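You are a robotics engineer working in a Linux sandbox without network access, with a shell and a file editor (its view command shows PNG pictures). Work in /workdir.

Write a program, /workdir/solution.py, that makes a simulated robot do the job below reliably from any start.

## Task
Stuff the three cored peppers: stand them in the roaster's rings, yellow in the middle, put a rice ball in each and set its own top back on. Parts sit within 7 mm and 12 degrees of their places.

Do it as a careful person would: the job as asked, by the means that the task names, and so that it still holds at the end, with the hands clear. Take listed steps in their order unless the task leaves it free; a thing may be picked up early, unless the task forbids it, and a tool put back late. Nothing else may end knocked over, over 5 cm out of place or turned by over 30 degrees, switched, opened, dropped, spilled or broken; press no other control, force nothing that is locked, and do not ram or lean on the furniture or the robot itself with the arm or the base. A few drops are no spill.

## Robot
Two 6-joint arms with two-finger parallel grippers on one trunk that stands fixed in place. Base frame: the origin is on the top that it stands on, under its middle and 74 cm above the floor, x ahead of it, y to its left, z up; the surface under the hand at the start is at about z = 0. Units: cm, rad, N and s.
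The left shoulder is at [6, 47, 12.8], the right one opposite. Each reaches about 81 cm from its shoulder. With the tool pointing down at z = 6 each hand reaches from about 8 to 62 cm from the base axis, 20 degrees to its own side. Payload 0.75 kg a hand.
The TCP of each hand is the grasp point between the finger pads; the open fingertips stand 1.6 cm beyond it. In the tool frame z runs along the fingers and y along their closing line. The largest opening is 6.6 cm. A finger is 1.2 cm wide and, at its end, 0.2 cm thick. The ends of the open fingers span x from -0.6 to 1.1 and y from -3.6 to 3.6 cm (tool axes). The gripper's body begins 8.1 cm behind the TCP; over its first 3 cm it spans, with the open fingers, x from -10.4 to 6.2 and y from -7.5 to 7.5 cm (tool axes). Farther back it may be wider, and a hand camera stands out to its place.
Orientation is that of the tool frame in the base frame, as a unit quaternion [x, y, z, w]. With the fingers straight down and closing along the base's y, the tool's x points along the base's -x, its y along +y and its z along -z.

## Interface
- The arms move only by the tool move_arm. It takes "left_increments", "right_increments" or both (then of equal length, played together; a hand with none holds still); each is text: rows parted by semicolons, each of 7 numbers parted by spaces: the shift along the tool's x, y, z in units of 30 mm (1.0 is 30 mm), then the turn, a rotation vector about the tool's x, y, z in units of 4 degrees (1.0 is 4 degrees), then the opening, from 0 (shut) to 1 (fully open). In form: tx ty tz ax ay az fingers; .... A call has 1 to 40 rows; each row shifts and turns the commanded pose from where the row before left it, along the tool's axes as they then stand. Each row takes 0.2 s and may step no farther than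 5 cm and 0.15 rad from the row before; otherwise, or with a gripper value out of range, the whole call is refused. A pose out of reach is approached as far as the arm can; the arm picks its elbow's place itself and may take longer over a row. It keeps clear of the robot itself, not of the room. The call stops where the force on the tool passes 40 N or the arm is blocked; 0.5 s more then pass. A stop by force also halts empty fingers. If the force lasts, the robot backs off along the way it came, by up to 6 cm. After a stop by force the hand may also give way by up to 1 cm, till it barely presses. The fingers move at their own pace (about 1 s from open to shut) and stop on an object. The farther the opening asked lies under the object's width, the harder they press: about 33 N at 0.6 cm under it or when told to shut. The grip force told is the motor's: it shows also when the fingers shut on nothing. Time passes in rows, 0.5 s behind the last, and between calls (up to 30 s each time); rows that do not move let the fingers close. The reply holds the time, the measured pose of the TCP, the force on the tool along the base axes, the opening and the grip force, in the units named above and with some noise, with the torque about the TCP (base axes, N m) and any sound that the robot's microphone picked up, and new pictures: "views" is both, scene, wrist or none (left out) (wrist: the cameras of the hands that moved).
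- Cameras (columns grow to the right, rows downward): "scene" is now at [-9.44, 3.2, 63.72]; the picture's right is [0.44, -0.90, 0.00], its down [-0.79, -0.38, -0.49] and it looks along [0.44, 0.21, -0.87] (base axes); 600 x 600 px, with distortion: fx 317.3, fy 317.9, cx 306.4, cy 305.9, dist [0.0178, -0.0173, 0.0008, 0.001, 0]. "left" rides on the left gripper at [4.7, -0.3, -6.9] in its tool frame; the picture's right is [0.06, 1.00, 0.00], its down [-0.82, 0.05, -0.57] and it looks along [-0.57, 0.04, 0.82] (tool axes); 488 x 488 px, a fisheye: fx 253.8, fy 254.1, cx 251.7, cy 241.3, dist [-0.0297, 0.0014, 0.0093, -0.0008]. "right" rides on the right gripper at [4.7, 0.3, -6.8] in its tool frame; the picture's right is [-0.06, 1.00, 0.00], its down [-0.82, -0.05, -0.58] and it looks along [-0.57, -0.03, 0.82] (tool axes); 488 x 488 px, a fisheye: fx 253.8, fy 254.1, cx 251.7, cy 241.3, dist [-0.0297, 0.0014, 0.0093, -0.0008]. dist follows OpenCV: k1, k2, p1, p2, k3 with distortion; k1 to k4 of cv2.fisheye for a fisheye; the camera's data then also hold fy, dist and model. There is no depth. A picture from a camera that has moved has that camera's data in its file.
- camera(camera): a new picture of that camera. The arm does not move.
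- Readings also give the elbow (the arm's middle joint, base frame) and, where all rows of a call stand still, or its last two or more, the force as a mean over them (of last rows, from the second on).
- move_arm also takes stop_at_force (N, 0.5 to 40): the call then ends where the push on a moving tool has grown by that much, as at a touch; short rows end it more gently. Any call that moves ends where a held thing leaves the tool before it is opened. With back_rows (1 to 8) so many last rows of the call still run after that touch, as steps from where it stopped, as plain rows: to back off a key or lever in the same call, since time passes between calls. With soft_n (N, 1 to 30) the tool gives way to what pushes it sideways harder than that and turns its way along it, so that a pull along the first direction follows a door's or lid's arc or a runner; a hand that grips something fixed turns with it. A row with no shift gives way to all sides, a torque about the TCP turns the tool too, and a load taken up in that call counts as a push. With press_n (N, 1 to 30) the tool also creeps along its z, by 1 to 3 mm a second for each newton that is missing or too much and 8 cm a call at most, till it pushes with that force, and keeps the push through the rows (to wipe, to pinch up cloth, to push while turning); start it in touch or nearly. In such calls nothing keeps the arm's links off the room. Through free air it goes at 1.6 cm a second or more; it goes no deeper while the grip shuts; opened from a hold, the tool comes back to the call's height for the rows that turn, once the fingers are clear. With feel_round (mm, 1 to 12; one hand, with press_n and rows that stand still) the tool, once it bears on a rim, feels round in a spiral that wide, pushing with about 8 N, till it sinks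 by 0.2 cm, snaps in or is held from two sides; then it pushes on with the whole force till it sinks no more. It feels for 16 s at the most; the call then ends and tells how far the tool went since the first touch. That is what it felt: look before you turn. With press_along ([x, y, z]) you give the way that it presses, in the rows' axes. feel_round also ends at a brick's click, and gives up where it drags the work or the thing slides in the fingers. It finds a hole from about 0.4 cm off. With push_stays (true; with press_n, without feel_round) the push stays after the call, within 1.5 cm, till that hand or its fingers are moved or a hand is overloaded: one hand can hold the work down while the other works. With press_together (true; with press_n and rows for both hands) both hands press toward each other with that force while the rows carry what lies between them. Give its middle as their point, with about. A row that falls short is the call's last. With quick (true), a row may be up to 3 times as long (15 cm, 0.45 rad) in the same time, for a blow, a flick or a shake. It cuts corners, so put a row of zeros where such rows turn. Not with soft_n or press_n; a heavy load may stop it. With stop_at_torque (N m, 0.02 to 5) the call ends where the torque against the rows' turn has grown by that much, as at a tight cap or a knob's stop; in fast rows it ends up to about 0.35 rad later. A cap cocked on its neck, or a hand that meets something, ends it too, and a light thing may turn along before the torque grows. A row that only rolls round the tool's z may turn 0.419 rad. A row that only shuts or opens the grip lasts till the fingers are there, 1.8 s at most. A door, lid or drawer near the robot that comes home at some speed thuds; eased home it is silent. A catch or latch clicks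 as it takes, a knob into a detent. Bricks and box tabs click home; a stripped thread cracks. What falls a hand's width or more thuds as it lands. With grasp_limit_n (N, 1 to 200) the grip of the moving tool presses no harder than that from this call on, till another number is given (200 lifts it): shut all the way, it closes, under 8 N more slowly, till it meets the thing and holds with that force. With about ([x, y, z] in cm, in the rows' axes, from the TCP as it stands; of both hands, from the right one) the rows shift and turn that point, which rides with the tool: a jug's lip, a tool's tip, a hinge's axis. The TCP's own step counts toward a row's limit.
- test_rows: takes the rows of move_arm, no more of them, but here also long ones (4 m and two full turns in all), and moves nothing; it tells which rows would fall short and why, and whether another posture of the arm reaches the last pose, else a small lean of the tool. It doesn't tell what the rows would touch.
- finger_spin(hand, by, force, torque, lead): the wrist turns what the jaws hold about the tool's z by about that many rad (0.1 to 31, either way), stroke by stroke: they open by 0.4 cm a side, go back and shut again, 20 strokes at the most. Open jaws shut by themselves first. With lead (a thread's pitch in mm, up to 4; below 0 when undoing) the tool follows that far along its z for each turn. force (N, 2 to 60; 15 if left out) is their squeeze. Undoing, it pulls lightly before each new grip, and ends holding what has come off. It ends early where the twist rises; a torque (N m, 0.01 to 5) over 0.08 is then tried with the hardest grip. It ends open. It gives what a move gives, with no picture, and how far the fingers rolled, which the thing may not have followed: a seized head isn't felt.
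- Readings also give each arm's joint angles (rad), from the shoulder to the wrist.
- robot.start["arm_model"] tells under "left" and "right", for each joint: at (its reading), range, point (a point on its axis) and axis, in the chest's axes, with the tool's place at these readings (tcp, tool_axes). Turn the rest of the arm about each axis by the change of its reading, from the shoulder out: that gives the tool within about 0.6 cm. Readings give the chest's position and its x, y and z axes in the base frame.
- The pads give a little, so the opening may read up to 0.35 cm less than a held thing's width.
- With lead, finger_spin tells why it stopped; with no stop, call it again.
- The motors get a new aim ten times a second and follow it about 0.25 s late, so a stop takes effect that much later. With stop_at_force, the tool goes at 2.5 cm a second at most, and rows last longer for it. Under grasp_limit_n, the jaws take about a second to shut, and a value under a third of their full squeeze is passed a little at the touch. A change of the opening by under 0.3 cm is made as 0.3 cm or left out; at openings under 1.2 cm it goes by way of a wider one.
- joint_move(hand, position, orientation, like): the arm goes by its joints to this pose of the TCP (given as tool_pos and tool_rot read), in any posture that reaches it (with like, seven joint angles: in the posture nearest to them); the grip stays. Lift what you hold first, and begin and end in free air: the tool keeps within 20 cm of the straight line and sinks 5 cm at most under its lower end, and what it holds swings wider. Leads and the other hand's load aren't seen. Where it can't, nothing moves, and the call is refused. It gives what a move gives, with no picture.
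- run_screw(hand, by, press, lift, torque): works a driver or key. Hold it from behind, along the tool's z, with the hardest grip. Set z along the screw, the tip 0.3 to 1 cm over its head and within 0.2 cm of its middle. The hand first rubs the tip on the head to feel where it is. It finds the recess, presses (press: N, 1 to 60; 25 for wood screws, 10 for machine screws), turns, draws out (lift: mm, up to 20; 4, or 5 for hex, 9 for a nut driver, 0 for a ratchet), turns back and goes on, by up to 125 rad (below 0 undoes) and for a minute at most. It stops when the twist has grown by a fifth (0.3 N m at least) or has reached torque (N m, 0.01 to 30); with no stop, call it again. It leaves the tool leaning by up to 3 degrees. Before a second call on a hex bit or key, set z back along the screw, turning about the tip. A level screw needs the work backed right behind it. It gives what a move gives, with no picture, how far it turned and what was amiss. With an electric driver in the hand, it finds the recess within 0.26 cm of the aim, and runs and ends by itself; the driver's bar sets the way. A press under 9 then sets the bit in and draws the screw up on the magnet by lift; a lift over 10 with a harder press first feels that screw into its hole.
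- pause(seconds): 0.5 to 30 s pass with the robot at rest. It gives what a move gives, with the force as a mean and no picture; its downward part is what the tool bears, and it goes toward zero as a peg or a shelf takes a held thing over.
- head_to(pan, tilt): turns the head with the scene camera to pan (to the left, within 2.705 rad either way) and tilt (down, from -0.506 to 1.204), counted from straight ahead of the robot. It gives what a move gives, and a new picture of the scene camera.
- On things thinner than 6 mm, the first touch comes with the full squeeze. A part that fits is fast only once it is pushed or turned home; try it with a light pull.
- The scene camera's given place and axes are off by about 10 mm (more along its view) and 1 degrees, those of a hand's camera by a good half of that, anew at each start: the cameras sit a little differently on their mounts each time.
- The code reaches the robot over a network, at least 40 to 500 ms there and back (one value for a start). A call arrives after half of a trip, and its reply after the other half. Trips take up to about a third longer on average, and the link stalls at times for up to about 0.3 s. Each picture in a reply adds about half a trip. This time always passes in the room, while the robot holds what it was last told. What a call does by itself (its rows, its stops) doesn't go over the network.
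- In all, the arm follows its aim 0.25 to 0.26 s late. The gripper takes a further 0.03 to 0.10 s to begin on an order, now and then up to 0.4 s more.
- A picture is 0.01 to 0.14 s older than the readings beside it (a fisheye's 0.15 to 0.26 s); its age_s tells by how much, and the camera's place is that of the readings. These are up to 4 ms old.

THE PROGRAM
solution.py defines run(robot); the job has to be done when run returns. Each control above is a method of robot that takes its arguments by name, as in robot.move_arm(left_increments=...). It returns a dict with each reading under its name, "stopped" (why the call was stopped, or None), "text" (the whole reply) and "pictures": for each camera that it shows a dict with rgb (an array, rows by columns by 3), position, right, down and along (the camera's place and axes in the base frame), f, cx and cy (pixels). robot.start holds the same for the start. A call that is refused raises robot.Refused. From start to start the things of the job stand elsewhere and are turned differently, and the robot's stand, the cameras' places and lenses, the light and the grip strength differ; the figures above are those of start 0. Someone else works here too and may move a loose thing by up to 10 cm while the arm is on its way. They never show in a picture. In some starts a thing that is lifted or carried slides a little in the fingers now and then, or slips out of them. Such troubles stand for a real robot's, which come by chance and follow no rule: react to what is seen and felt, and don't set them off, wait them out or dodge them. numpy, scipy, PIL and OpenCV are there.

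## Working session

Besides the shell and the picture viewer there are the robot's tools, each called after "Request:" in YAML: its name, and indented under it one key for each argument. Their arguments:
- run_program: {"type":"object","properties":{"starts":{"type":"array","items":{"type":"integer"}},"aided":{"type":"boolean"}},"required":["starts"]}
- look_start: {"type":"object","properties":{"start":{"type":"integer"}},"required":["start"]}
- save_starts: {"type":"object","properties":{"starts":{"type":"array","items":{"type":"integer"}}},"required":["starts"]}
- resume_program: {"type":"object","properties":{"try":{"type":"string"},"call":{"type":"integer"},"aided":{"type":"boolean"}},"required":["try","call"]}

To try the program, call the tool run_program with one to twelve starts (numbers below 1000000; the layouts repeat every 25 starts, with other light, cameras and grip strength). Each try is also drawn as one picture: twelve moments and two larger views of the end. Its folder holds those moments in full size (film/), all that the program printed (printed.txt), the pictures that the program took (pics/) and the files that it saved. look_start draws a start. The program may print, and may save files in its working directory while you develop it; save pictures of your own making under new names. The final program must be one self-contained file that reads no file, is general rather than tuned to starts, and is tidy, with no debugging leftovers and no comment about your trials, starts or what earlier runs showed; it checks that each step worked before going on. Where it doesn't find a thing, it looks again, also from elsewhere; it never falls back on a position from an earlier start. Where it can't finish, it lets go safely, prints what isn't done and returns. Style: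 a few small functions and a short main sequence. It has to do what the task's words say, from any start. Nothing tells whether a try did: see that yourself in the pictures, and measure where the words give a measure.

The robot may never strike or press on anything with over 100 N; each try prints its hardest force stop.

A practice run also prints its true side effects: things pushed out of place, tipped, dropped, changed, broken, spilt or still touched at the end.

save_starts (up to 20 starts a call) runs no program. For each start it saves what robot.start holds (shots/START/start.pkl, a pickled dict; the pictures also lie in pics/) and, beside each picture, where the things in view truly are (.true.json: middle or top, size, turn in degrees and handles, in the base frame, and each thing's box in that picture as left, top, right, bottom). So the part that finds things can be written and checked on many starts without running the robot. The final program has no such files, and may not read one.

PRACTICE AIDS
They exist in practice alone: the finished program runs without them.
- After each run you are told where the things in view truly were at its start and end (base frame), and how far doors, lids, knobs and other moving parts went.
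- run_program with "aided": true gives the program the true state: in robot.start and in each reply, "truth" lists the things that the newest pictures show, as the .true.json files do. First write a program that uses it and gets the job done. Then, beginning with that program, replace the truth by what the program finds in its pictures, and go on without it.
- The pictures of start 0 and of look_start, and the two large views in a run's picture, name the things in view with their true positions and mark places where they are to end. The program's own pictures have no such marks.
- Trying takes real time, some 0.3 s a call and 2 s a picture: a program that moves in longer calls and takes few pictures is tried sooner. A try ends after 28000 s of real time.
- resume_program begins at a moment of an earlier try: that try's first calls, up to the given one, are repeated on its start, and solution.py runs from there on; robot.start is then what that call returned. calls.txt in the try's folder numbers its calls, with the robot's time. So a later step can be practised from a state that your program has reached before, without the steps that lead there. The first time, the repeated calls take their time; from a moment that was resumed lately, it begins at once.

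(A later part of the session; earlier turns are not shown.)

```bash
cd /workdir/dev; cat src/g_job.py
```

```text
# ---------------------------------------------------------------- knowing the table

# Tool poses (x, y, z, then yaw, pitch and lean in degrees) that show the arm's work area from many sides.
ROUND = [shift(x, y, z) @ turn(Z, yaw * DEG) @ turn(Y, pitch * DEG) @ turn(X, lean * DEG) @ DOWN
         for x, y, z, yaw, pitch, lean in (
             (41, 31, 20, -90, 30, 0), (27, 46, 18, -120, 20, -20), (27, 52, 19, -75, 30, -10),
             (41, 51, 20, -90, 20, 20), (47, 46, 17, 10, -10, 0), (49, 45, 20, 150, 20, 0),
             (25, 14, 15, 105, 40, 0), (38, 5, 17, 90, 30, 10), (22, 4, 20, -15, 20, -30),
             (12, 17, 21, -75, 10, 10), (12, 20, 18, 150, 40, -30), (29, 8, 19, -180, 20, -10))]
NEARBY = {'pepper': [0.5, 0.5, 0.1, 0.03, 0.03, 0.3], 'top': [0.5, 0.5, 0.1, 0.03, 0.03, 0.3],
          'ball': [0.5, 0.5, 0.04, 0.001, 0.001, 0.001], 'roaster': [1, 1, 0.03, 0.003, 0.003, 0.2]}
IN_HAND = {'pepper': [0.3, 0.15, 0.3, 0.08, 0.15, 0.1], 'top': [0.12, 0.08, 0.12, 0.08, 0.1, 0.15],
           'ball': [0.2, 0.2, 0.1, 0.001, 0.001, 0.001]}


def squared(grip, hold):
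    """A held thing's pose in the tool frame, once the pads have turned its sides square to them."""
    axis = (grip @ hold.axis)[:3, 2]
    pose = shift(*PAD) @ twist(np.r_[0, 0, 0, np.cross(axis, axis * [1, 0, 1])]) @ shift(*-PAD) @ grip
    return shift(y=-(pose @ hold.axis)[1, 3]) @ pose


class Table:
    """What is known about the things on the table, and the looking that keeps it true."""

    def __init__(self, robot):
        self.robot, self.arm = robot, Arm(robot)
        self.things, self.room, self.round_views = [], [], []
        self.tint, self.scene_tint, self.scene_nudge = None, None, np.zeros(6)
        self.held, self.grip = None, None

    def get(self, kind, colour=None):
        return next((t for t in self.things if t.kind == kind and colour in (None, t.colour)), None)

    def cover_of(self, pepper):
        """The top that lies on this pepper, if any."""
        mouth = moved(pepper.pose, np.array([[0, 0, PEPPER_HEIGHT + 0.7]]))
        return next((t for t in self.things if t.kind == 'top' and t is not self.held and norm(t.middle - mouth) < 2.5), None)

    def space(self, opening=None, ignoring=None):
        """The arm's surroundings, for the present opening and load unless told otherwise."""
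        roaster = self.get('roaster')
        in_pan = ignoring not in (None, self.held) and ignoring.over(roaster) and ignoring.middle[2] < 5
        low = [s for t in self.things if t not in (self.held, ignoring)
               for s in ([solid(part, t.pose) for part in ROASTER_PARTS] if in_pan and t is roaster else t.solids)]
        load = None
        if self.held and self.held is not ignoring:
            spheres = LOAD_SPHERES[self.held.kind]
            load = np.c_[moved(self.grip, spheres[:, :3]), spheres[:, 3]]
        return Space(self.arm.calibration, self.room + [HEAD_POLE], low, opening or self.arm.width, load)

    def look(self):
        picture = self.arm.picture()
        if self.held:
            self.held.pose = self.arm.tool @ self.grip
        return View(picture, self.tint, self.arm.joints, self.arm.width, self.arm.calibration)

    def overview(self):
        picture = self.robot.camera(camera='scene')['pictures']['scene']
        if self.scene_tint is None:
            self.scene_tint = table_colour([picture])
        view = View(picture, self.scene_tint, self.arm.joints, self.arm.width, self.arm.calibration)
        view.nudge = self.scene_nudge
        view.place(self.arm.calibration)
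        return view

    def look_from(self, tool):
        self.arm.travel(tool, self.space())
        view = self.look()
        if self.held:
            view.cover(moved(self.held.pose, SURFACE[self.held.kind]), 25)
        return view

    def look_at(self, spot, count, used=(), away=16):
        """These views, and so many more of a spot from other sides."""
        views = list(used)
        for _ in range(count):
            views.append(self.look_from(viewpoint(self.space(), self.arm.joints, spot, views, self.held, away)))
        return views

    def get_bearings(self):
        """Make a round of pictures, calibrate on them, and find the room and the things."""
        shots = []
        for tool in ROUND:
            self.arm.travel(tool, self.space())
            shots.append((self.arm.picture(), self.arm.joints, self.arm.width))
        self.tint = table_colour([picture for picture, _, _ in shots])
        views = [View(picture, self.tint, joints, width, self.arm.calibration) for picture, joints, width in shots]
        views.append(self.overview())
        roaster = sight_roaster(views)
        calibration = calibrate(self.arm.calibration, views, [roaster], (4, 4, 3, 2, 1, 0.5))
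        room = find_room(views)
        calibration = calibrate(calibration, views, search_all(views, [roaster], room, slack=4), (2, 1.2, 0.6, 0.3))
        things = search_all(views, [roaster], room)
        calibration = calibrate(calibration, views, things, (0.4, 0.2, 0.15))
        if len(things) < 6 or min(agreement(views, things), agreement(views[:-1], [roaster])) < 0.5:
            raise Trouble('the pictures of the round do not agree')
        self.arm.calibration, self.scene_nudge = calibration, views[-1].nudge
        self.things, self.room, self.round_views = things, find_room(views), views
        self.clear_up_doubts(views)

    def survey(self, spot):
        """Look over the table again: round the spot where something went amiss, and if need be everywhere."""
        views = self.look_at(spot, 3, away=26) + [self.overview()]
        if not self.recheck(views) or lacking(self.things):
            self.round_views = [self.look_from(tool) for tool in ROUND] + [self.overview()]
            views = views + self.round_views
            if not self.recheck(views):
                raise Trouble('the roaster is not found')
        self.clear_up_doubts(views)

    def recheck(self, views):
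        """Keep what these views confirm or cannot show, and search them for the rest; false without the roaster."""
        roaster = self.get('roaster')
        if not self.confirm(roaster, views) and not self.follow_roaster(views):
            return False
        for thing in sorted(self.things, key=lambda t: t.kind != 'top'):
            hidden = thing.kind == 'pepper' and self.cover_of(thing)
            if thing not in (roaster, self.held) and not hidden and not self.confirm(thing, views):
                self.things.remove(thing)
        self.things = search_all(views, self.things, self.room)
        return True

    def follow_roaster(self, views):
        """Find the roaster at a new place, taking along what stands in it."""
        roaster = self.get('roaster')
        pose = sight_roaster(views, self.room).pose
        change = min(pose @ QUARTERS[::2] @ inv(roaster.pose), key=lambda c: abs(yaw_of(c)))
        load = [Thing(t.kind, t.colour, t.pose) for t in self.things if t is not self.held and t.over(roaster)]
        copy = Thing('roaster', 'blue', change @ roaster.pose)
        for thing in load:
            thing.pose = change @ thing.pose
        if fit(copy, [v for v in views if v.on_hand], load[1:], RESTING, (3, 2, 1, 0.5, 0.25, 0.15)) < 0.35:
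            return False
        change = copy.pose @ inv(roaster.pose)
        for thing in [t for t in self.things if t is not self.held and t.over(roaster)]:
            thing.pose = change @ thing.pose
        return True

    def confirm(self, thing, views):
        """Refit a thing where it is believed to be; false if the views show that it is not there."""
        others = [s for t in self.things if t is not thing and t.kind != 'roaster' for s in t.solids]
        near = [view for view in views if view.on_hand and norm(view.eye - thing.middle) < 40]
        near = best_views(near, thing.middle, self.room + others * (thing.kind == 'ball'), 6)
        if sum(m.expected for m in matches(near, thing, self.things, 0.2)) < (80 if thing.kind == 'roaster' else 24):
            return True
        before = thing.pose
        for looseness in (0.08, 1):
            share = fit(thing, near, self.things, looseness * np.array(NEARBY[thing.kind]))
            note('confirm', thing, before, share)
            if share < 0.42 or thing.accepted and norm(step_between(before, thing.pose) * [1, 1, 1, 3, 3, 1]) < 0.45:
                thing.pose = before
            if share >= 0.42:
                return True
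        return False

    def clear_up_doubts(self, views):
        """Take a closer look at what was seen poorly, and at anything that might be a missing thing."""
        looked = []
        for _ in range(3):
            for thing in self.things:
                close = [v for v in best_views(views, thing.middle, self.room) if norm(v.eye - thing.middle) < 32]
                thing.well_seen |= (thing.kind == 'roaster' or len(close) >= (3 if tilt_of(thing.pose) > 0.5 else 2)
                                    or any(norm(spot - thing.middle) < 4 for spot in looked))
            spots = [t.middle for t in self.things if not t.well_seen]
            for colour in sorted({colour for _, colour in lacking(self.things)}):
                hints = unexplained(votes(views, [colour], SEARCH_HEIGHTS, self.room)[colour], colour, self.things)
                spots += [hint for hint in hints if all(norm(hint - spot) > 4 for spot in spots + looked)][:1]
            if not spots:
                return
            for spot in spots:
                views = views + self.look_at(spot, 3)
            looked += spots
            self.things = search_all(views, [t for t in self.things if t.well_seen], self.room)

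    def track(self, thing, views):
        """Measure a thing afresh from close by."""
        if sum(m.expected for m in matches(views, thing, self.things, 0.2)) < 12:
            return
        before = thing.pose
        share = fit(thing, views, self.things, NEARBY[thing.kind], (1.0, 0.5, 0.25, 0.15))
        note('track', thing, before, share)
        if share < 0.42 or norm((thing.pose - before)[:3, 3]) > 1.5:
            thing.pose = before
            raise Trouble(f'the {thing.name} is not where it was')

    def check_hold(self):
        """Look how the held thing lies in the fingers now, and that the roaster has stayed put; gives the view."""
        view, thing = self.look(), self.held
        if not self.holds():
            raise Trouble(f'the {thing.name} is not held')
        best_share, best_pose = 0.3, thing.pose
        guesses = [(self.grip, 1), (squared(self.grip, HOLDS[thing.way]), 1), (self.grip, 2.5)]
        for grip, looseness in guesses[:1 if thing.kind == 'ball' else 3]:
            before = thing.pose = self.arm.tool @ grip
            share = fit(thing, [view], self.things, looseness * np.array(IN_HAND[thing.kind]),
                        (looseness, 0.6 * looseness, 0.3, 0.2, 0.15), pivot=inv(grip) @ shift(*PAD))
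            note('hold', thing, before, share)
            if share > best_share:
                best_share, best_pose = share, thing.pose
            if share > 0.66:
                break
        thing.pose, self.grip = best_pose, inv(self.arm.tool) @ best_pose
        for match in matches([view], self.get('roaster'), self.things, 0.4):
            note('witness', match.thing, match.expected, match.agreeing(3) / match.expected)
            if match.expected > 40 and match.agreeing(3) < 0.2 * match.expected:
                raise Trouble('the roaster is not where it was')
        return view

    def holds(self):
        low, high = HOLDS[self.held.way].widths
        return low < self.arm.width < high


# ---------------------------------------------------------------- doing the job

AIMED_AT, GOOD_ENOUGH, ALLOWED = (0.43, 8.5 * DEG), (0.58, 10.5 * DEG), (0.7, 12 * DEG)


def misfit(thing, place):
    """How far a thing's middle is from a place's axis, how far above it, and by what angle it is off."""
    pose = inv(place) @ thing.pose
    middle = pose @ [0, 0, MIDDLE[thing.kind], 1]
    turned = (yaw_of(pose) + np.pi / 4) % (np.pi / 2) - np.pi / 4
    return np.hypot(*middle[:2]), pose[2, 3], np.hypot(tilt_of(pose), turned)


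def mouth_of(pepper):
    return shift(*(pepper.pose @ [0, 0, PEPPER_HEIGHT, 1])[:3]) @ turn(Z, yaw_of(pepper.pose))


class Job(Table):
    """Where the things belong, and the steps that bring them there."""

    def __init__(self, robot):
        super().__init__(robot)
        self.spurned = []

    def rings(self, colour):
        """Places in the roaster that are right for this pepper and not taken by another."""
        places = self.get('roaster').pose @ shift(RING_SPACING * np.array([0] if colour == 'yellow' else [-1, 1]), z=PAN_FLOOR)
        others = [t for t in self.things if t.kind == 'pepper' and t.colour != colour and t is not self.held]
        return np.array([p for p in places if all(misfit(t, p)[0] > 2 for t in others)] or places)

    def in_place(self, thing, tolerance):
        pepper = thing and self.get('pepper', thing.colour)
        if not pepper or thing is self.held:
            return False
        places = self.rings(thing.colour) if thing is pepper else [mouth_of(pepper)]
        return any(aside < tolerance[0] and abs(above) < 0.6 and turned < tolerance[1]
                   for aside, above, turned in (misfit(thing, place) for place in places))

    def support(self, thing):
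        """What a thing goes into or onto; None while that is not ready for it."""
        if thing.kind == 'pepper':
            return self.get('roaster')
        peppers = [t for t in self.things if t.kind == 'pepper' and t.accepted]
        if thing.kind == 'top':
            return next((t for t in peppers if t.colour == thing.colour and t.filled), None)
        return max((t for t in peppers if not t.filled), key=lambda t: norm(t.middle - thing.middle), default=None)

    def next_thing(self):
        """What has to be moved next, or None when all is in place."""
        for thing in self.things:
            thing.accepted = self.in_place(thing, GOOD_ENOUGH if thing.accepted or thing.tries > 2 else AIMED_AT)
        for kind in ('pepper', 'ball', 'top'):
            due = [t for t in self.things if t.kind == kind and not t.accepted]
            covers = [self.cover_of(t) for t in self.things if t.kind == 'pepper' and not (t.accepted and t.filled)]
            due = [t for t in due if self.support(t)]
            if any(covers):
                return next(filter(None, covers))
            if due:
                return min(due, key=lambda t: (t.tries // 3, not t.over(self.get('roaster')), tilt_of(t.pose) < 45 * DEG))
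            if kind in dict(lacking(self.things)):
                raise Trouble(f'a {kind} is not found')
        return None

    def goals(self, thing, support):
        """The poses in which a thing may be let go at its place, and how much each is disliked."""
        if thing.kind == 'pepper':
            return (self.rings(thing.colour)[:, None] @ QUARTERS).reshape(-1, 4, 4), 0
        if thing.kind == 'top':
            return mouth_of(support) @ QUARTERS, 0
        height, around = grid((0.75, 1.1, 1.5), np.arange(12) * np.pi / 6)
        return mouth_of(support) @ shift(z=height) @ turn(Z, around), 2 * (height - 0.75)

    def rests(self, thing):
        """Poses on a bare part of the table in which a thing can be set down, to be taken anew."""
        attitudes_, dislike = np.stack([np.eye(4), shift(*-thing.pose[:3, 3]) @ thing.pose]), np.array([0, 12.0])
        if thing.kind != 'ball':
            rolls = np.arange(12) * np.pi / 6
            attitudes_ = np.r_[attitudes_, turn(Y, (81 if thing.kind == 'pepper' else 50) * DEG) @ turn(Z, rolls)]
            dislike = np.r_[dislike, 1.5 + 1.5 * abs(np.sin(2 * rolls)) + 6 * (tilt_of(thing.pose) < 45 * DEG)]
        attitudes_ = attitudes_ @ shift(z=-MIDDLE[thing.kind])
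        attitudes_[:, 2, 3] -= moved(attitudes_, SURFACE[thing.kind])[..., 2].min(1)
        spots = np.array(bare_spots(self.round_views, self.space(ignoring=thing).solids))
        poses = spots[:, None, None] @ turn(Z, np.arange(12) * np.pi / 6)[:, None] @ attitudes_
        homeward = (SHOULDER - poses[..., :3, 3])[..., :2]
        askew = 1 - (poses[..., :2, 2] * homeward).sum(-1) / norm(homeward, axis=-1)
        return poses.reshape(-1, 4, 4), (dislike + 4 * askew * (tilt_of(poses) > 60 * DEG)).ravel()

    def options(self, thing, support):
        """All poses in which a thing may be let go, first those at its place, and how much each is disliked."""
        goals, dislike = self.goals(thing, support) if support else (np.zeros((0, 4, 4)), 0)
        rests, rest_dislike = self.rests(thing)
        return np.r_[goals, rests], np.r_[np.zeros(len(goals)) + dislike, rest_dislike + 4.5], len(goals)

    def plan(self, thing):
        """The grasp with which to take a thing: to its place if that can be done, else to a rest."""
        goals, dislike, _ = self.options(thing, self.support(thing))
        space = self.space(HOLDS[thing.way].opening, thing)
        offers = (transfers(space, thing, goals[dislike < most], dislike[dislike < most], self.spurned) for most in (8, 99))
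        for grasp in itertools.islice(itertools.chain.from_iterable(offers), 60):
            tool = thing.pose @ grasp
            inward = shift(*0.3 * (SHOULDER[:2] - tool[:2, 3]) / norm(SHOULDER[:2] - tool[:2, 3]))
            if self.arm.reaches([tool @ shift(z=-BACK_OFF), tool, inward @ tool, shift(z=LIFT) @ tool], self.space()):
                note('plan', thing, grasp, 0)
                return grasp
        raise Trouble(f'no way to take the {thing.name}')

    def pick(self, thing):
        thing.tries += 1
        thing.way = 'upturned top' if thing.kind == 'top' and tilt_of(thing.pose) > 70 * DEG else thing.kind
        arm, hold = self.arm, HOLDS[thing.way]
        arm.set_opening(hold.opening)
        grasp = self.plan(thing)
        arm.travel(thing.pose @ grasp @ shift(z=-BACK_OFF), self.space())
        self.track(thing, [self.look()])
        self.spurned.append(thing.pose @ grasp)
        arm.settle(thing.pose @ grasp @ shift(z=-BACK_OFF + 1), 2)
        arm.slide(thing.pose @ grasp)
        arm.settle(thing.pose @ grasp)
        self.track(thing, [self.look()])
        arm.settle(thing.pose @ grasp, 2)
        if norm(step_between(arm.tool, thing.pose @ grasp)[:3]) > 0.45:
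            raise Trouble(f'the hand does not get to the {thing.name}')
        arm.set_opening(0, grasp_limit_n=hold.force)
        self.held, self.grip = thing, inv(arm.tool) @ thing.pose
        arm.slide(shift(z=LIFT) @ arm.tool)
        self.check_hold()
        self.spurned.pop()

    def choose(self, support):
        """Where to let the held thing go: gives a function for that pose, and the thing that it depends on."""
        thing = self.held
        goals, dislike, at_place = self.options(thing, support)
        tools = goals @ inv(self.grip)
        cost = effort(self.space(min(self.arm.width + 0.8, FULL_OPENING), thing), tools) + dislike
        cost += 0.1 * abs(self.arm.calibration.joints(tools) - self.arm.joints).sum(1)
        best = np.argmin(cost)
        if not np.isfinite(cost[best]):
            raise Trouble(f'nowhere to set the {thing.name} down')
        return (lambda: self.goals(thing, support)[0][best], support) if best < at_place else (lambda: goals[best], None)

    def put(self, aside=False):
        arm, thing = self.arm, self.held
        goal, support = self.choose(None if aside else self.support(thing))
        if support:
            self.go_to_sight(goal())
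            self.track(support, [self.check_hold()])
        arm.travel(shift(z=LIFT * (1 if thing.kind == 'pepper' else 0.5)) @ goal() @ inv(self.grip), self.space(), 1.5)
        self.check_hold()
        arm.slide(shift(z=0.7) @ goal() @ inv(self.grip))
        arm.settle(shift(z=0.7) @ goal() @ inv(self.grip))
        self.check_hold()
        arm.settle(shift(z=0.08) @ goal() @ inv(self.grip), 2)
        thing.pose = arm.tool @ self.grip
        note('put', thing, goal(), step_between(thing.pose, goal()))
        arm.set_opening(arm.width + (0.7 if thing.kind == 'ball' else 1.4))
        thing.pose, self.held = goal(), None
        if support and thing.kind == 'ball':
            self.things.remove(thing)
        arm.slide(arm.tool @ shift(z=-BACK_OFF))
        arm.set_opening(FULL_OPENING)
        self.inspect(thing, support)

    def go_to_sight(self, goal):
        """Bring the held thing near its goal, so that the camera sees the goal past it."""
        tool = goal @ inv(self.grip)
        tool[:3, 3] = goal[:3, 3] + [0, 0, RING_HEIGHT * (self.held.kind == 'pepper')]
        aside, ahead = grid((5.2, 3, 0), (9, 11, 14))
        tools, space = tool @ shift(-aside, 0, -ahead), self.space()
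        free = space.clearance(self.arm.calibration.joints(tools))
        self.arm.travel(tools[np.argmax(np.minimum(free, 1.0))], space, 2.0)

    def inspect(self, thing, support):
        """See how a thing that was just let go has come to rest."""
        views = self.look_at(thing.middle, 1 + (thing.kind == 'top'), [self.look()])
        if support and thing.kind == 'ball':
            look_into(support, views, self.things)
            if not support.filled:
                raise Trouble('the rice ball is not in the pepper')
        else:
            self.track(thing, views)

    def back_off(self):
        """After a mishap: find out whether the thing is still held, and get the hand up and clear."""
        arm = self.arm
        arm.send([arm.command] * 6)
        if self.held and not self.holds():
            self.things.remove(self.held)
            self.held = None
        if not self.held:
            arm.set_opening(max(arm.width + 0.8, 2))
        if self.space().height(arm.tool) < CRUISING_HEIGHT:
            ways = np.array([way for length in (LIFT, LIFT / 2, 0) for way in
                             (shift(z=length) @ arm.tool, arm.tool @ shift(z=-length))[::1 if self.held else -1]])
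            arm.slide(ways[np.argmax(np.minimum(self.space().clearance(arm.calibration.joints(ways)), 0.3))])
        if not self.held:
            arm.set_opening(FULL_OPENING)

    def final_check(self):
        """Look at the filled roaster from three sides; true if everything still sits right."""
        if not self.recheck(self.look_at(self.get('roaster').middle + [0, 0, 5], 3, away=20)):
            raise Trouble('the roaster is not where it was')
        return self.next_thing() is None

    def undone(self):
        peppers = [self.get('pepper', colour) for colour in COLOURS]
        return [f'{colour} pepper: {what}' for colour, pepper in zip(COLOURS, peppers) for what, done in (
            ('not in its ring', self.in_place(pepper, ALLOWED)),
            ('no rice ball', pepper and pepper.filled),
            ('top not on', self.in_place(self.get('top', colour), ALLOWED))) if not done]


def work(job):
    """Move one thing after another, looking over the table again after any mishap."""
    mishaps, upset = 0, False
    for _ in range(36):
        try:
            if upset:
                spot = np.r_[job.arm.tool[:2, 3], 2]
                job.back_off()
                if job.things:
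                    job.survey(spot)
            if not job.things:
                job.get_bearings()
            upset = False
            if not job.held:
                thing = job.next_thing()
                if thing is None:
                    if job.final_check():
                        return
                    continue
                job.pick(thing)
            job.put()
        except (Trouble, job.robot.Refused) as trouble:
            print(f'Looking again: {trouble}')
            mishaps, upset = mishaps + 1, True
            if mishaps > 12:
                return


def leave(job):
    """Set down whatever is still held, and take the hand away from the things."""
    for step in (job.back_off, lambda: job.held and job.put(aside=True), lambda: job.arm.travel(ROUND[0], job.space())):
        try:
            step()
        except (Trouble, job.robot.Refused) as trouble:
            print(f'While leaving: {trouble}')


def run(robot):
    robot.joint_move(hand='right', position=[32, -42, 25], orientation=[0, 1, 0, 0])
    job = Job(robot)
    work(job)
    leave(job)
    print('Not done: ' + '; '.join(job.undone()) if job.undone() else 'Done.')
```

```bash
cd /workdir/dev; cat src/a_geom.py src/b_kin.py src/c_things.py
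```

```text
"""Stuff three cored peppers, working with the left arm and the camera on its hand.

The arm's readings are some degrees off, so a round of pictures first calibrates arm and camera.
Every thing is measured by fitting the outline of its known shape to the pictures.
Lengths are in cm, angles in rad, and poses are 4 x 4 matrices in the base frame.
"""
import collections
import functools
import itertools

import cv2
import numpy as np
from numpy.linalg import inv, norm
from scipy.ndimage import gaussian_filter, gaussian_filter1d
from scipy.spatial.transform import Rotation

DEG = np.pi / 180
X, Y, Z = 0, 1, 2


class Trouble(Exception):
    """A step did not work out; the table has to be looked over before going on."""


# ---------------------------------------------------------------- poses

def shift(x=0.0, y=0.0, z=0.0):
    offset = np.stack(np.broadcast_arrays(x, y, z), -1)
    pose = np.tile(np.eye(4), offset.shape[:-1] + (1, 1))
    pose[..., :3, 3] = offset
    return pose


def turn(axis, angle):
    i, j = (axis + 1) % 3, (axis + 2) % 3
    pose = np.tile(np.eye(4), np.shape(angle) + (1, 1))
    pose[..., i, i] = pose[..., j, j] = np.cos(angle)
    pose[..., j, i] = np.sin(angle)
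    pose[..., i, j] = -pose[..., j, i]
    return pose


def twist(step):
    """The pose that shifts by step[:3] and turns by the rotation vector step[3:]."""
    pose = shift(*step[:3])
    pose[:3, :3] = Rotation.from_rotvec(step[3:]).as_matrix()
    return pose


def step_between(start, end):
    """Shift and rotation vector from one pose to another, in the axes of the first."""
    change = inv(start) @ end
    return np.r_[change[:3, 3], Rotation.from_matrix(change[:3, :3]).as_rotvec()]


def moved(pose, points):
    return points @ np.swapaxes(pose[..., :3, :3], -1, -2) + pose[..., None, :3, 3]


def tilt_of(pose):
    return np.arccos(np.clip(pose[..., 2, 2], -1, 1))


def yaw_of(pose):
    return np.arctan2(pose[1, 0] - pose[0, 1], pose[0, 0] + pose[1, 1])


def grid(*axes):
    """All combinations of the given values, one array for each axis."""
    return [a.ravel() for a in np.meshgrid(*axes, indexing='ij')]


def in_parts(function, array, size):
    """Apply a function to a long array part by part, to spare memory."""
    return np.concatenate([function(array[k:k + size]) for k in range(0, len(array) or 1, size)])


def sigmoid(x):
    return 1 / (1 + np.exp(-np.clip(x, -30, 30)))


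# ---------------------------------------------------------------- convex solids

DIRECTIONS = np.array([d for d in itertools.product((-1, 0, 1), repeat=3) if any(d)])
DIRECTIONS = DIRECTIONS / norm(DIRECTIONS, axis=1, keepdims=True)


def solid(points, pose=np.eye(4)):
    """The bounding planes of a convex solid round points that are given in a pose's frame."""
    normals = DIRECTIONS @ pose[:3, :3].T
    return np.c_[normals, (moved(pose, points) @ normals.T).max(0)].astype(np.float32)


def box(xs, ys, zs):
    return np.stack(grid(xs, ys, zs), 1)


def drum(radius, zs):
    angle, z = grid(np.arange(16) * np.pi / 8, zs)
    return np.c_[radius * np.cos(angle), radius * np.sin(angle), z]


def distance(points, solids):
    """How far points are from the nearest of the solids (never too large a figure)."""
    def nearest(part):
        part, gap = part.T.astype(np.float32), np.full(len(part), np.inf, np.float32)
        for planes in solids:
            np.minimum(gap, (planes[:, :3] @ part - planes[:, 3:]).max(0), out=gap)
        return gap

    return in_parts(nearest, points.reshape(-1, 3), 8000).reshape(points.shape[:-1])


def crosses(eye, points, planes, beyond=False):
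    """Whether the sight lines to these points (or also beyond them) pass through a solid."""
    slope = (points - eye) @ planes[:, :3].T
    reach = (planes[:, 3] - planes[:, :3] @ eye) / np.where(abs(slope) < 1e-9, 1e-9, slope)
    enter = np.where(slope <= -1e-9, reach, 0).max(-1)
    leave = np.where(slope > -1e-9, reach, np.inf).min(-1)
    return (enter < leave) & (leave > 0) & (beyond | (enter < 1))


def rod(start, end, radius, count):
    """A row of spheres (x, y, z, radius)."""
    return np.c_[np.linspace(start, end, count), np.full(count, radius)]


# ---------------------------------------------------------------- the left arm's geometry

SHOULDER = np.array([6.0, 47.0, 12.8])
UPPER_ARM = np.array([5.96, 0.0, 30.01])
FOREARM, HAND = 30.0, 19.97
LOWEST = np.array([-2.0, -1.7, 0.6, -2.6, 0.25, -3.0])
HIGHEST = np.array([2.2, 1.15, 3.0, 2.6, 2.15, 3.0])
FULL_OPENING = 6.6
PAD = np.array([0.28, 0.0, 0.9])
DOWN = turn(Y, np.pi)
QUARTERS = turn(Z, np.arange(4) * np.pi / 2)


def link_poses(joints):
    """Poses of upper arm, forearm and tool."""
    q = np.moveaxis(joints, -1, 0)
    upper = shift(*SHOULDER) @ turn(Z, -q[0]) @ turn(Y, q[1])
    fore = upper @ shift(*UPPER_ARM) @ turn(Y, q[2])
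    wrist = fore @ shift(z=FOREARM) @ turn(Z, -q[3]) @ turn(Y, q[4])
    return upper, fore, wrist @ turn(Z, -q[5]) @ shift(z=HAND)


def tool_pose(joints):
    return link_poses(joints)[2]


def joints_for(tool):
    """Elbow-up joint angles for tool poses; out of reach the elbow comes out straight."""
    x, y, z = np.moveaxis(tool[..., :3, 3] - HAND * tool[..., :3, 2] - SHOULDER, -1, 0)
    upper, bend = norm(UPPER_ARM), np.arctan2(UPPER_ARM[0], UPPER_ARM[2])
    span = np.sqrt(x * x + y * y + z * z)
    lean = np.arctan2(np.hypot(x, y), z)
    near = lean - np.arccos(np.clip((upper ** 2 + span ** 2 - FOREARM ** 2) / (2 * upper * span), -1, 1))
    far = lean + np.arccos(np.clip((FOREARM ** 2 + span ** 2 - upper ** 2) / (2 * FOREARM * span), -1, 1))
    waist = -np.arctan2(y, x)
    w = turn(Y, -far) @ turn(Z, waist) @ tool
    return np.stack([waist, near - bend, far - near + bend, -np.arctan2(w[..., 1, 2], w[..., 0, 2]),
                     tilt_of(w), -np.arctan2(w[..., 2, 1], -w[..., 2, 0])], -1)


def within_limits(joints):
    return ((joints > LOWEST) & (joints < HIGHEST)).all(-1)


class Calibration:
    """How the arm and its camera truly lie: joint offsets, sag, the arm's footing and the camera's mount."""
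    SPREAD = np.r_[[0.015] * 3, 0.05, 0.02, 0.05, [0.007] * 4, 0.3, [0.006] * 2, [0.4, 0.4, 0.8], [0.01] * 3]

    def __init__(self, values=np.zeros(19)):
        self.values = values
        self.offsets, self.sag = values[:6], values[6:10]
        self.footing = shift(*SHOULDER) @ twist(np.r_[0, 0, values[10:13], 0]) @ shift(*-SHOULDER)
        self.mount = twist(values[13:])

    def joint_errors(self, joints):
        q = np.moveaxis(joints, -1, 0)
        fore = q[1] + q[2]
        hand = np.sin(fore) * np.cos(q[4]) + np.cos(fore) * np.cos(q[3]) * np.sin(q[4])
        elbow = np.sin(fore) + 0.3 * hand
        loads = [np.sin(q[1] + 0.2) + 0.7 * elbow, elbow, np.sin(fore) * np.sin(q[3]) * np.sin(q[4]),
                 np.sin(fore) * np.cos(q[3]) * np.cos(q[4]) + np.cos(fore) * np.sin(q[4])]
        errors = np.zeros_like(joints) + self.offsets
        errors[..., 1:5] += np.stack(loads, -1) * self.sag
        return errors

    def links(self, joints):
        return [self.footing @ pose for pose in link_poses(joints + self.joint_errors(joints))]

    def tool(self, joints):
        return self.links(joints)[2]

    def joints(self, tool):
        true = joints_for(inv(self.footing) @ tool)
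        return true - self.joint_errors(true - self.joint_errors(true))


OWN_BASE = [solid(drum(11, (0, 2.5)), shift(*SHOULDER[:2])), solid(drum(7.8, (0, 16)), shift(*SHOULDER[:2]))]
# The robot itself refuses to bring the hand, as it reads it, into these.
KEEP_OUT = [solid(drum(11.6, (0, 3.3)), shift(*SHOULDER[:2])), solid(drum(10.2, (0, 8.4)), shift(*SHOULDER[:2])),
            solid(box((-14, 6), (36.6, 57.4), (0, 8.6)))]
HEAD_POLE = solid(drum(5, (0, 80)), turn(Y, -11 * DEG))
UPPER_ARM_SPHERES = np.r_[rod((0, 0, 10), (0, 0, 24), 2.8, 4), rod((1, 0, 29), UPPER_ARM, 4.2, 2)]
UPPER_ARM_BOX = solid(box((-4, 4), (-4.8, 4.8), (0, 32)))
FOREARM_SPHERES = rod((0, 0, 5), (0, 0, FOREARM), 3.6, 7)
GRIPPER_SPHERES = np.r_[rod((0, -6.1, -8.5), (0, 6.1, -8.5), 1.9, 7),
                        rod((4.9, 0, -8.2), (3.5, 0, -10.5), 1.6, 2),
                        rod((-1.8, 0, -11.4), (0, 0, -HAND), 3.5, 4),
                        rod((-9, -0.8, -11.6), (-9, 0.8, -11.6), 2.8, 2),
                        rod((-6, 0, -12), (-6, 0, -12), 2.4, 1)]


def finger_corners(opening, back):
    """Corners of both fingers' cross-sections this far back from their tips: side, section, corner, xyz."""
    back = np.asarray(back, float)[:, None]
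    inner = opening / 2 + 0.09 * back
    outer = inner + np.minimum(0.2 + 0.39 * back, 2.3)
    half = np.minimum(0.55 + 0.35 * back, 2.6)
    x, y = PAD[X] + half * [1, 1, -1, -1], np.where([True, False, False, True], inner, outer)
    return np.stack([np.stack(np.broadcast_arrays(x, side * y, 1.6 - back), -1) for side in (-1, 1)])


def hand_spheres(opening):
    """Spheres in the tool frame that outline gripper and fingers."""
    corners = finger_corners(opening, [0, 1.2, 2.6, 4.2, 6])
    points = np.r_[corners.reshape(-1, 3), corners[:, 2:, 1:3].mean(2).reshape(-1, 3)]
    return np.r_[GRIPPER_SPHERES, np.c_[points, np.zeros(len(points))]]


# ---------------------------------------------------------------- the things

COLOURS = ('yellow', 'red', 'green')
PEPPER_HEIGHT, BALL_RADIUS, BALL_SEAT = 5.5, 1.68, 2.35
RING_SPACING, RING_RADIUS, RING_HEIGHT, PAN_FLOOR = 8.22, 3.37, 3.06, 0.4
PAN_HALF, PAN_CORNER, PAN_HEIGHT = np.array([13.71, 5.37]), 1.78, 2.02


def lobed(radii, heights, lobes=(), rows=22, columns=96):
    """Surface points of a body with this profile and a four-lobed section, notched on its x and y axes."""
    along = np.r_[0, np.cumsum(np.hypot(np.diff(radii), np.diff(heights)))]
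    s, angle = grid(np.linspace(0, along[-1], rows), np.arange(columns) * 2 * np.pi / columns)
    r = np.interp(s, along, radii) * (1 + sum(c * np.cos(4 * (k + 1) * angle) for k, c in enumerate(lobes)))
    return np.c_[r * np.cos(angle), r * np.sin(angle), np.interp(s, along, heights)]


def pan_outline():
    angle = np.arange(4)[:, None] * np.pi / 2 + np.linspace(0, np.pi / 2, 8)
    corners = np.array([[1, 1], [-1, 1], [-1, -1], [1, -1]])[:, None] * (PAN_HALF - PAN_CORNER)
    loop = (corners + PAN_CORNER * np.stack([np.cos(angle), np.sin(angle)], -1)).reshape(-1, 2)
    loop = np.r_[loop, loop[:1]]
    along = np.r_[0, np.cumsum(norm(np.diff(loop, axis=0), axis=1))]
    s = np.linspace(0, along[-1], 96, endpoint=False)
    return np.c_[np.interp(s, along, loop[:, 0]), np.interp(s, along, loop[:, 1]), np.full(96, PAN_HEIGHT)]


PEPPER_LOBES = (-0.05, -0.011, -0.003, -0.003)
ARC = np.linspace(0, np.pi, 19)
SURFACE = {
    'pepper': lobed([1.53, 1.8, 2.04, 2.26, 2.4, 2.52, 2.63, 2.7, 2.78, 2.83],
                    [0, 0.15, 0.4, 0.8, 1.4, 2.2, 3, 4, 4.8, PEPPER_HEIGHT], PEPPER_LOBES, 28),
    'top': lobed([2.7, 2.74, 2.67, 2.47, 2.14, 1.8], [0, 0.36, 0.79, 1.12, 1.32, 1.44],
                 (-0.057, -0.014, -0.006, -0.003), 12),
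    'ball': lobed(BALL_RADIUS * np.sin(ARC), -1.76 * np.cos(ARC), rows=30, columns=64),
    'roaster': np.r_[pan_outline(), pan_outline() * [1, 1, 0]]}
STEM = np.r_[drum(0.9, (1.4,)), drum(1.2, (3.9,))]
STEM_END = np.array([0, 0.75, 3.78])
STEM_GRIP = shift(z=1.5) @ turn(X, -18 * DEG) @ shift(z=1.3)
INNER_RIM = lobed([2.83, 2.83], [PEPPER_HEIGHT] * 2, PEPPER_LOBES, 1, 48)
INNER_RIM[:, :2] *= 1 - 0.445 / norm(INNER_RIM[:, :2], axis=1, keepdims=True)
RINGS = [lobed([RING_RADIUS] * 2, [RING_HEIGHT] * 2, (), 1, 40) + [k * RING_SPACING, 0, 0] for k in (-1, 0, 1)]
ROASTER_PARTS = [box(xs, ys, (0, PAN_HEIGHT)) for side in (-1, 1) for xs, ys in (
    (side * (PAN_HALF[0] - [0, 0.4]), PAN_HALF[1] * np.array([-1, 1])),
    (PAN_HALF[0] * np.array([-1, 1]), side * (PAN_HALF[1] - [0, 0.4])))]
ROASTER_PARTS += [moved(shift(k * RING_SPACING) @ turn(Z, j * np.pi / 4), box((3.1, 3.45), (-1.3, 1.3), (0, RING_HEIGHT)))
                  for k in (-1, 0, 1) for j in range(8)]
MIDDLE = {'pepper': 3.0, 'top': 0.7, 'ball': 0.0, 'roaster': 1.5}


class Thing:
    """A pepper, top, loose rice ball or the roaster. The frame is at its foot, a ball's at its middle."""

    def __init__(self, kind, colour, pose):
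        self.kind, self.colour, self.pose = kind, colour, pose
        self.well_seen = self.accepted = self.filled = False
        self.tries, self.way = 0, kind
        self.name = {'ball': 'rice ball', 'roaster': 'roaster'}.get(kind, f'{colour} {kind}')

    @property
    def middle(self):
        return (self.pose @ [0, 0, MIDDLE[self.kind], 1])[:3]

    @property
    def body(self):
        return solid(SURFACE[self.kind][::3], self.pose)

    @property
    def solids(self):
        extra = {'top': STEM, 'roaster': np.concatenate(RINGS) * 1.04}
        return [self.body] + ([solid(extra[self.kind], self.pose)] if self.kind in extra else [])

    def over(self, roaster):
        return (abs((inv(roaster.pose) @ [*self.middle, 1])[:2]) < PAN_HALF).all()
```

```bash
cd /workdir/dev; cat src/e_free.py src/f_arm.py
```

```text
# ---------------------------------------------------------------- keeping clear

CRUISING_HEIGHT = 9.0


def gap_of(spheres, pose, solids):
    return (distance(moved(pose, spheres[:, :3]), solids) - spheres[:, 3]).min(-1)


class Space:
    """What the arm has to keep clear of, with its fingers at some opening and perhaps a load."""

    def __init__(self, calibration, tall, low, opening, load=None):
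        self.calibration, self.tall, self.solids = calibration, tall, tall + low + OWN_BASE
        self.hand = hand_spheres(opening)
        self.hand[:, 3] += np.where(self.hand[:, 3] > 0, 0.6, 0.2)
        self.moving = self.hand if load is None else np.r_[self.hand, load]

    def height(self, tool):
        """How high above the table the lowest part of hand and load is."""
        return (moved(tool, self.moving[:, :3])[..., 2] - self.moving[:, 3]).min(-1)

    def clearance(self, joints, floor=0.0):
        """Room to spare in each posture; below zero where it is too tight or out of the joints' range."""
        gap = np.full(joints.shape[:-1], -9.0)
        usable = within_limits(joints)
        upper, fore, tool = self.calibration.links(joints[usable])
        gap[usable] = np.min([gap_of(UPPER_ARM_SPHERES, upper, self.tall) - 1, gap_of(FOREARM_SPHERES, fore, self.tall) - 1,
                              gap_of(self.moving, tool, self.solids), self.height(tool) - floor,
                              gap_of(self.hand, inv(upper) @ tool, [UPPER_ARM_BOX]),
                              gap_of(self.hand, tool_pose(joints[usable]), KEEP_OUT)], 0)
        return gap

    def route(self, start, goal):
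        """A roomy joint path between two postures, straight or by two points in between."""
        rng = np.random.default_rng(0)
        t = np.linspace(0, 1, 31)[:, None]
        bends = np.stack([3 * t * (1 - t) ** 2, 3 * t ** 2 * (1 - t)])
        straight = start + t * (goal - start)
        floor = min(*self.height(self.calibration.tool(straight[[0, -1]])), CRUISING_HEIGHT) - 2
        ends = self.clearance(straight[[0, -1]], floor)
        wanted = np.minimum(np.minimum(ends[0] + 12 * t[:, 0], ends[1] + 12 * (1 - t[:, 0])), 2.0)
        best, spread = np.zeros((2, 6)), np.array([0.25, 0.3, 0.3, 0.3, 0.4, 0.5])
        for attempt in range(9):
            bulges = best + rng.normal(size=(60 if attempt else 1, 2, 6)) * spread * rng.uniform(0.1, 1, (1, 1, 1))
            bulges[0] = best
            paths = straight + (bulges[:, :, None] * bends).sum(1)
            lack = np.maximum(wanted - self.clearance(paths, floor), 0)
            pick = np.argmin(lack.max(1) + lack.mean(1) + 0.15 * norm(bulges / spread, axis=(1, 2)))
            best = bulges[pick]
            if lack[pick].max() < (0.3 if attempt < 4 else 0.8):
                break
        if (self.clearance(paths[pick], floor) < min(ends.min(), 0) - 0.3).any():
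            raise Trouble('no free way for the arm')
        return paths[pick]


# ---------------------------------------------------------------- choosing grasps

BACK_OFF, LIFT = 4.5, 4.5
# A way to hold a thing: the opening on the way to it, the force, the widths that show that it is held,
# the axis that the pads close on, the heights along it, and how far the hand may pitch, lean and stay back.
Hold = collections.namedtuple('Hold', 'opening force widths axis heights pitch lean back')
HOLDS = {'pepper': Hold(6.6, 6, (4.3, 6.3), np.eye(4), (4.3, 3.5, 2.8), 130, 30, 0.5),
         'top': Hold(3.0, 6, (0.6, 2.0), STEM_GRIP, (0,), 60, 20, 0),
         'upturned top': Hold(6.6, 6, (4.3, 6.3), np.eye(4), (0.5,), 180, 10, 0),
         'ball': Hold(4.8, 4, (2.4, 3.7), np.eye(4), (0.15,), 50, 25, 0)}
LOAD_SPHERES = {'pepper': np.array([[0, 0, 2.3, 2.6], [0, 0, 3.9, 3.3]]),
                'top': np.c_[drum(1.7, (0.7,))[::2], np.full(8, 1.2)],
                'ball': np.array([[0, 0, 0, 1.9]])}


def span_between_fingers(tools):
    """Middle and width, along the closing line, of the part of a pepper that the fingers pass."""
    x, y, z = np.moveaxis(moved(inv(tools).astype(np.float32), SURFACE['pepper'][::7].astype(np.float32)), -1, 0)
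    back = 1.6 - z
    passed = (back > 0) & (abs(x - PAD[X]) < 0.8 + 0.35 * back)
    left, right = (np.where(passed, side * y - 0.09 * back, 0).max(1) for side in (1, -1))
    return np.c_[(left - right) / 2, left + right]


@functools.lru_cache(None)
def grasps_of(way):
    """Tool poses in a thing's frame that grip it, the same once the pads have set it square, and how much each is disliked."""
    hold = HOLDS[way]
    regular = np.stack(grid(hold.heights, range(0, 90, 15), range(-hold.pitch, hold.pitch + 1, 10), (0,), (0,)), 1)
    scattered = np.random.default_rng(0).uniform((hold.heights[-1], 0, -hold.pitch, -hold.lean, 0),
                                                 (1.07 * hold.heights[0], 90, hold.pitch, hold.lean, hold.back),
                                                 (15000 if way == 'pepper' else 800, 5))
    height, around, pitch, lean, back = (np.r_[regular, scattered] * [1, DEG, DEG, DEG, 1]).T
    wrist, fingers = shift(z=height) @ turn(Z, around) @ turn(Y, pitch), DOWN @ shift(*-PAD) @ shift(z=-back)
    leaning = wrist @ turn(X, lean) @ fingers
    square = leaning if way == 'ball' else wrist @ fingers
    dislike = 7 * abs(lean) + 0.9 * abs(hold.heights[0] - height) + 2 * back + 0.5 * (lean != 0)
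    if hold.opening == FULL_OPENING:
        dislike += abs(np.sin(2 * around)) ** 0.5 * (0.8 + 2 * abs(np.sin(pitch)))
    if way == 'pepper':
        across, between = in_parts(span_between_fingers, leaning, 1000).T
        shallower = in_parts(span_between_fingers, leaning @ shift(z=-0.7), 1000)[:, 1]
        leaning = leaning @ shift(y=across)
        dislike[(shallower < np.maximum(between - 0.3, 4.7)) | (between < 4.9) | (between > FULL_OPENING - 0.5)] = np.inf
    usable = np.isfinite(dislike)
    leaning, square = ((hold.axis @ QUARTERS[:, None] @ poses[usable]).reshape(-1, 4, 4) for poses in (leaning, square))
    return leaning, square, np.tile(dislike[usable], 4) + 2 * abs(square[:, 1, 1]) * (way == 'top')


def effort(space, tools, floor=0.6):
    """How awkward it is to reach each tool pose, come and go; infinite where it cannot be done."""
    cost = np.full(tools.shape[:-2], np.inf)
    usable = within_limits(space.calibration.joints(tools))
    usable[usable] = space.height(tools[usable]) > floor + 0.2
    tools = tools[usable]
    joints = space.calibration.joints(np.stack([tools, tools @ shift(z=-BACK_OFF), shift(z=LIFT) @ tools]))
    gap = space.clearance(joints, floor).min(0)
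    margin = np.minimum(joints - LOWEST, HIGHEST - joints).min((0, 2))
    awkward = (((np.pi - tilt_of(tools)) / 0.7) ** 2 + 4 * np.exp(-gap.clip(0) / 0.45) + np.exp(-margin.clip(0) / 0.15)
               + 0.05 * joints[0, :, 5] ** 2)
    cost[usable] = np.where((gap > 0) & (abs(joints - joints[0]).max((0, 2)) < 0.7), awkward, np.inf)
    return cost


def transfers(space, thing, goals, goal_dislike, spurned):
    """The grasps that can take a thing and also set it at one of the goals, the best first."""
    grasps, square, dislike = grasps_of(thing.way)
    tools = thing.pose @ grasps
    floor = np.clip(moved(thing.pose, SURFACE[thing.kind])[:, 2].min(), 0, 1)
    cost = dislike + in_parts(lambda part: effort(space, part, floor), tools, 3000)
    for tool in spurned:
        cost += 2 * np.exp(-norm((tools - tool)[:, :3] * [1, 1, 1, 0.2], axis=(1, 2)) ** 2 / 0.5)
    order, ranked = np.argsort(cost)[:min(np.isfinite(cost).sum(), 1500)], []
    for first in range(0, len(order), 10):
        batch = order[first:first + 10]
        total = cost[batch] + (effort(space, goals @ square[batch, None]) + goal_dislike).min(1)
        ranked = sorted([*ranked, *zip(total, batch)])
        to_beat = cost[order[first + 10]] if first + 10 < len(order) else np.inf
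        while ranked and ranked[0][0] < to_beat:
            note('cost', thing, ranked[0][0])
            yield grasps[ranked.pop(0)[1]]


CAMERA_ON_TOOL = np.array([4.75, -0.25, -6.75])


def viewpoint(space, joints, spot, used, holding, wanted):
    """A tool pose from which the hand camera has a clear look at a spot, from another side than before."""
    distance_, slant, side, roll = grid((16, 20, 26, 32), np.array([20, 35, 50]) * DEG, *[np.arange(12) * np.pi / 6] * 2)
    eyes = shift(*spot) @ turn(Z, side) @ turn(Y, slant) @ turn(Z, roll) @ DOWN @ shift(z=-distance_)
    tools = eyes @ turn(Y, (0 if holding else 12) * DEG) @ shift(*-CAMERA_ON_TOOL)
    postures = space.calibration.joints(tools)
    cost = abs(distance_ - wanted) / 8 + 2 * slant + 0.4 * abs(postures - joints).sum(1)
    for view in used:
        cost += 4 * np.exp(-(norm(eyes[:, :3, 2] - (spot - view.eye) / norm(spot - view.eye), axis=1) / 0.6) ** 2)
    for planes in space.solids:
        if distance(spot, [planes]) > 0.5:
            cost += 5 * crosses(spot, eyes[:, :3, 3], planes)
    cost[space.clearance(postures, CRUISING_HEIGHT - 1.2) < 1.2] = np.inf
    if not np.isfinite(cost.min()):
        raise Trouble('no place to look from')
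    return tools[np.argmin(cost)]


# ---------------------------------------------------------------- moving the arm

JOINT_SCATTER = np.array([0.0025, 0.0035, 0.004, 0.0033, 0.004, 0.004])


def friction_play(joints):
    """How far each joint trails its command; the shoulder's friction grows with its load."""
    load = abs(np.sin(joints[1] + 0.2) + 0.7 * np.sin(joints[1] + joints[2]))
    return np.array([0.002, 0.003 + 0.006 * load, 0.005, 0.0022, 0.0024, 0.0025])


class Arm:
    """The left arm, led along joint paths with its friction allowed for."""

    def __init__(self, robot):
        self.robot, self.reply = robot, robot.start
        self.calibration = Calibration()
        self.opening = FULL_OPENING
        self.command, self.sense = self.joints, np.zeros(6)
        self.adrift = True

    @property
    def joints(self):
        return np.delete(self.reply['left_joint angles'], 2)

    @property
    def tool(self):
        return self.calibration.tool(self.joints)

    @property
    def width(self):
        return self.reply['left_grip_width']

    def rows(self, commands):
        poses = tool_pose(np.array([self.command, *commands]))
        steps = [step_between(a, b) / np.repeat([3, 4 * DEG], 3) for a, b in zip(poses, poses[1:])]
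        return '; '.join(' '.join(f'{v:.5f}' for v in (*step, self.opening / FULL_OPENING)) for step in steps)

    def send(self, commands, **options):
        for first in range(0, len(commands), 40):
            part = commands[first:first + 40]
            self.reply = self.robot.move_arm(left_increments=self.rows(part), **options)
            self.command = part[-1]
            hitch = self.reply['stopped'] or next((key for key in self.reply if 'out of reach' in key), None)
            if hitch:
                self.command, self.sense, self.adrift = self.joints, np.zeros(6), True
                raise Trouble(f'the arm stopped: {hitch}')

    def follow(self, path, pace=2.5):
        """Go through these postures, at most pace cm a row; each joint is led by its friction's play."""
        here = self.joints
        bias = self.command - here - friction_play(here) * self.sense
        if abs(bias).max() > 0.06:
            self.command, self.sense, self.adrift = here, np.zeros(6), True
            raise Trouble('the arm does not follow')
        bias = np.clip(bias, -0.035, 0.035)
        path = np.array([here, *path])
        travel = np.maximum(norm(np.diff(tool_pose(path)[:, :3, 3], axis=0), axis=1) / pace,
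                            abs(np.diff(path, axis=0)).sum(1) / (0.04 * pace))
        travel = np.r_[0, np.cumsum(travel + 1e-9)]
        marks = np.linspace(0, travel[-1], int(travel[-1]) + 2)
        commands, sense_before = [], self.sense
        for posture in np.stack([np.interp(marks[1:], travel, joint) for joint in path.T], 1):
            running = abs(posture - here) > 0.0012
            self.sense = np.where(running, np.sign(posture - here), self.sense)
            here = np.where(running, posture, here)
            commands.append(here + bias + friction_play(here) * self.sense)
        self.send(commands + commands[-1:])
        note('follow', None, np.array([path[0], path[-1], here, self.joints, commands[-1], self.sense, sense_before]), len(commands))

    def settle(self, tool, tries=4):
        """Correct what friction has left between the tool and its goal, with the joints whose move is worth its scatter."""
        scale, choices = np.repeat([1, 5], 3), np.array(list(itertools.product((0, 1), repeat=6)))
        for _ in range(tries):
            here, miss = self.tool, scale * step_between(self.tool, tool)
            probes = self.calibration.tool(self.joints + 1e-4 * np.eye(6))
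            slopes = np.transpose([scale * step_between(here, probe) for probe in probes]) / 1e-4
            steps = np.linalg.pinv(slopes * choices[:, None]) @ miss
            left = norm(steps @ slopes.T - miss, axis=1) ** 2 + choices @ (norm(slopes, axis=0) * JOINT_SCATTER) ** 2
            if left[0] < left.min() + 0.08 ** 2:
                break
            self.follow([self.joints + steps[np.argmin(left)]])

    def slide(self, tool, pace=1.0):
        """Move the tool in a straight line."""
        start = self.tool
        step = step_between(start, tool)
        self.follow(self.calibration.joints(np.array([start @ twist(step * t) for t in np.linspace(0.2, 1, 5)])), pace)

    def travel(self, tool, space, pace=2.5):
        """Move the tool to a pose by a free way."""
        if self.adrift and space.clearance(self.joints) > 1.5:
            self.anchor()
        self.follow(space.route(self.joints, self.calibration.joints(tool))[1:], pace)

    def reaches(self, tools, space):
        """Whether the robot would let the tool go to the first of these poses and on through the others."""
        postures = self.calibration.joints(np.array(tools))
        try:
            rows = self.rows([*space.route(self.joints, postures[0])[2::2], *postures[1:]])
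        except Trouble:
            return False
        return not any('fall short' in key for key in self.robot.test_rows(left_increments=rows))

    def anchor(self):
        """Set the robot's commanded pose to the present one; the rows only ever shift it."""
        here = self.joints
        pose = tool_pose(here)
        self.reply = self.robot.joint_move(hand='left', position=pose[:3, 3].tolist(),
                                           orientation=Rotation.from_matrix(pose[:3, :3]).as_quat().tolist(),
                                           like=np.insert(here, 2, 0).tolist())
        self.command, self.sense, self.adrift = here, np.zeros(6), False

    def set_opening(self, opening, **options):
        self.opening = min(opening, FULL_OPENING)
        self.send([self.command] * 4, **options)

    def picture(self):
        self.send([self.command] * 2, views='wrist')
        return self.reply['pictures']['left']
```

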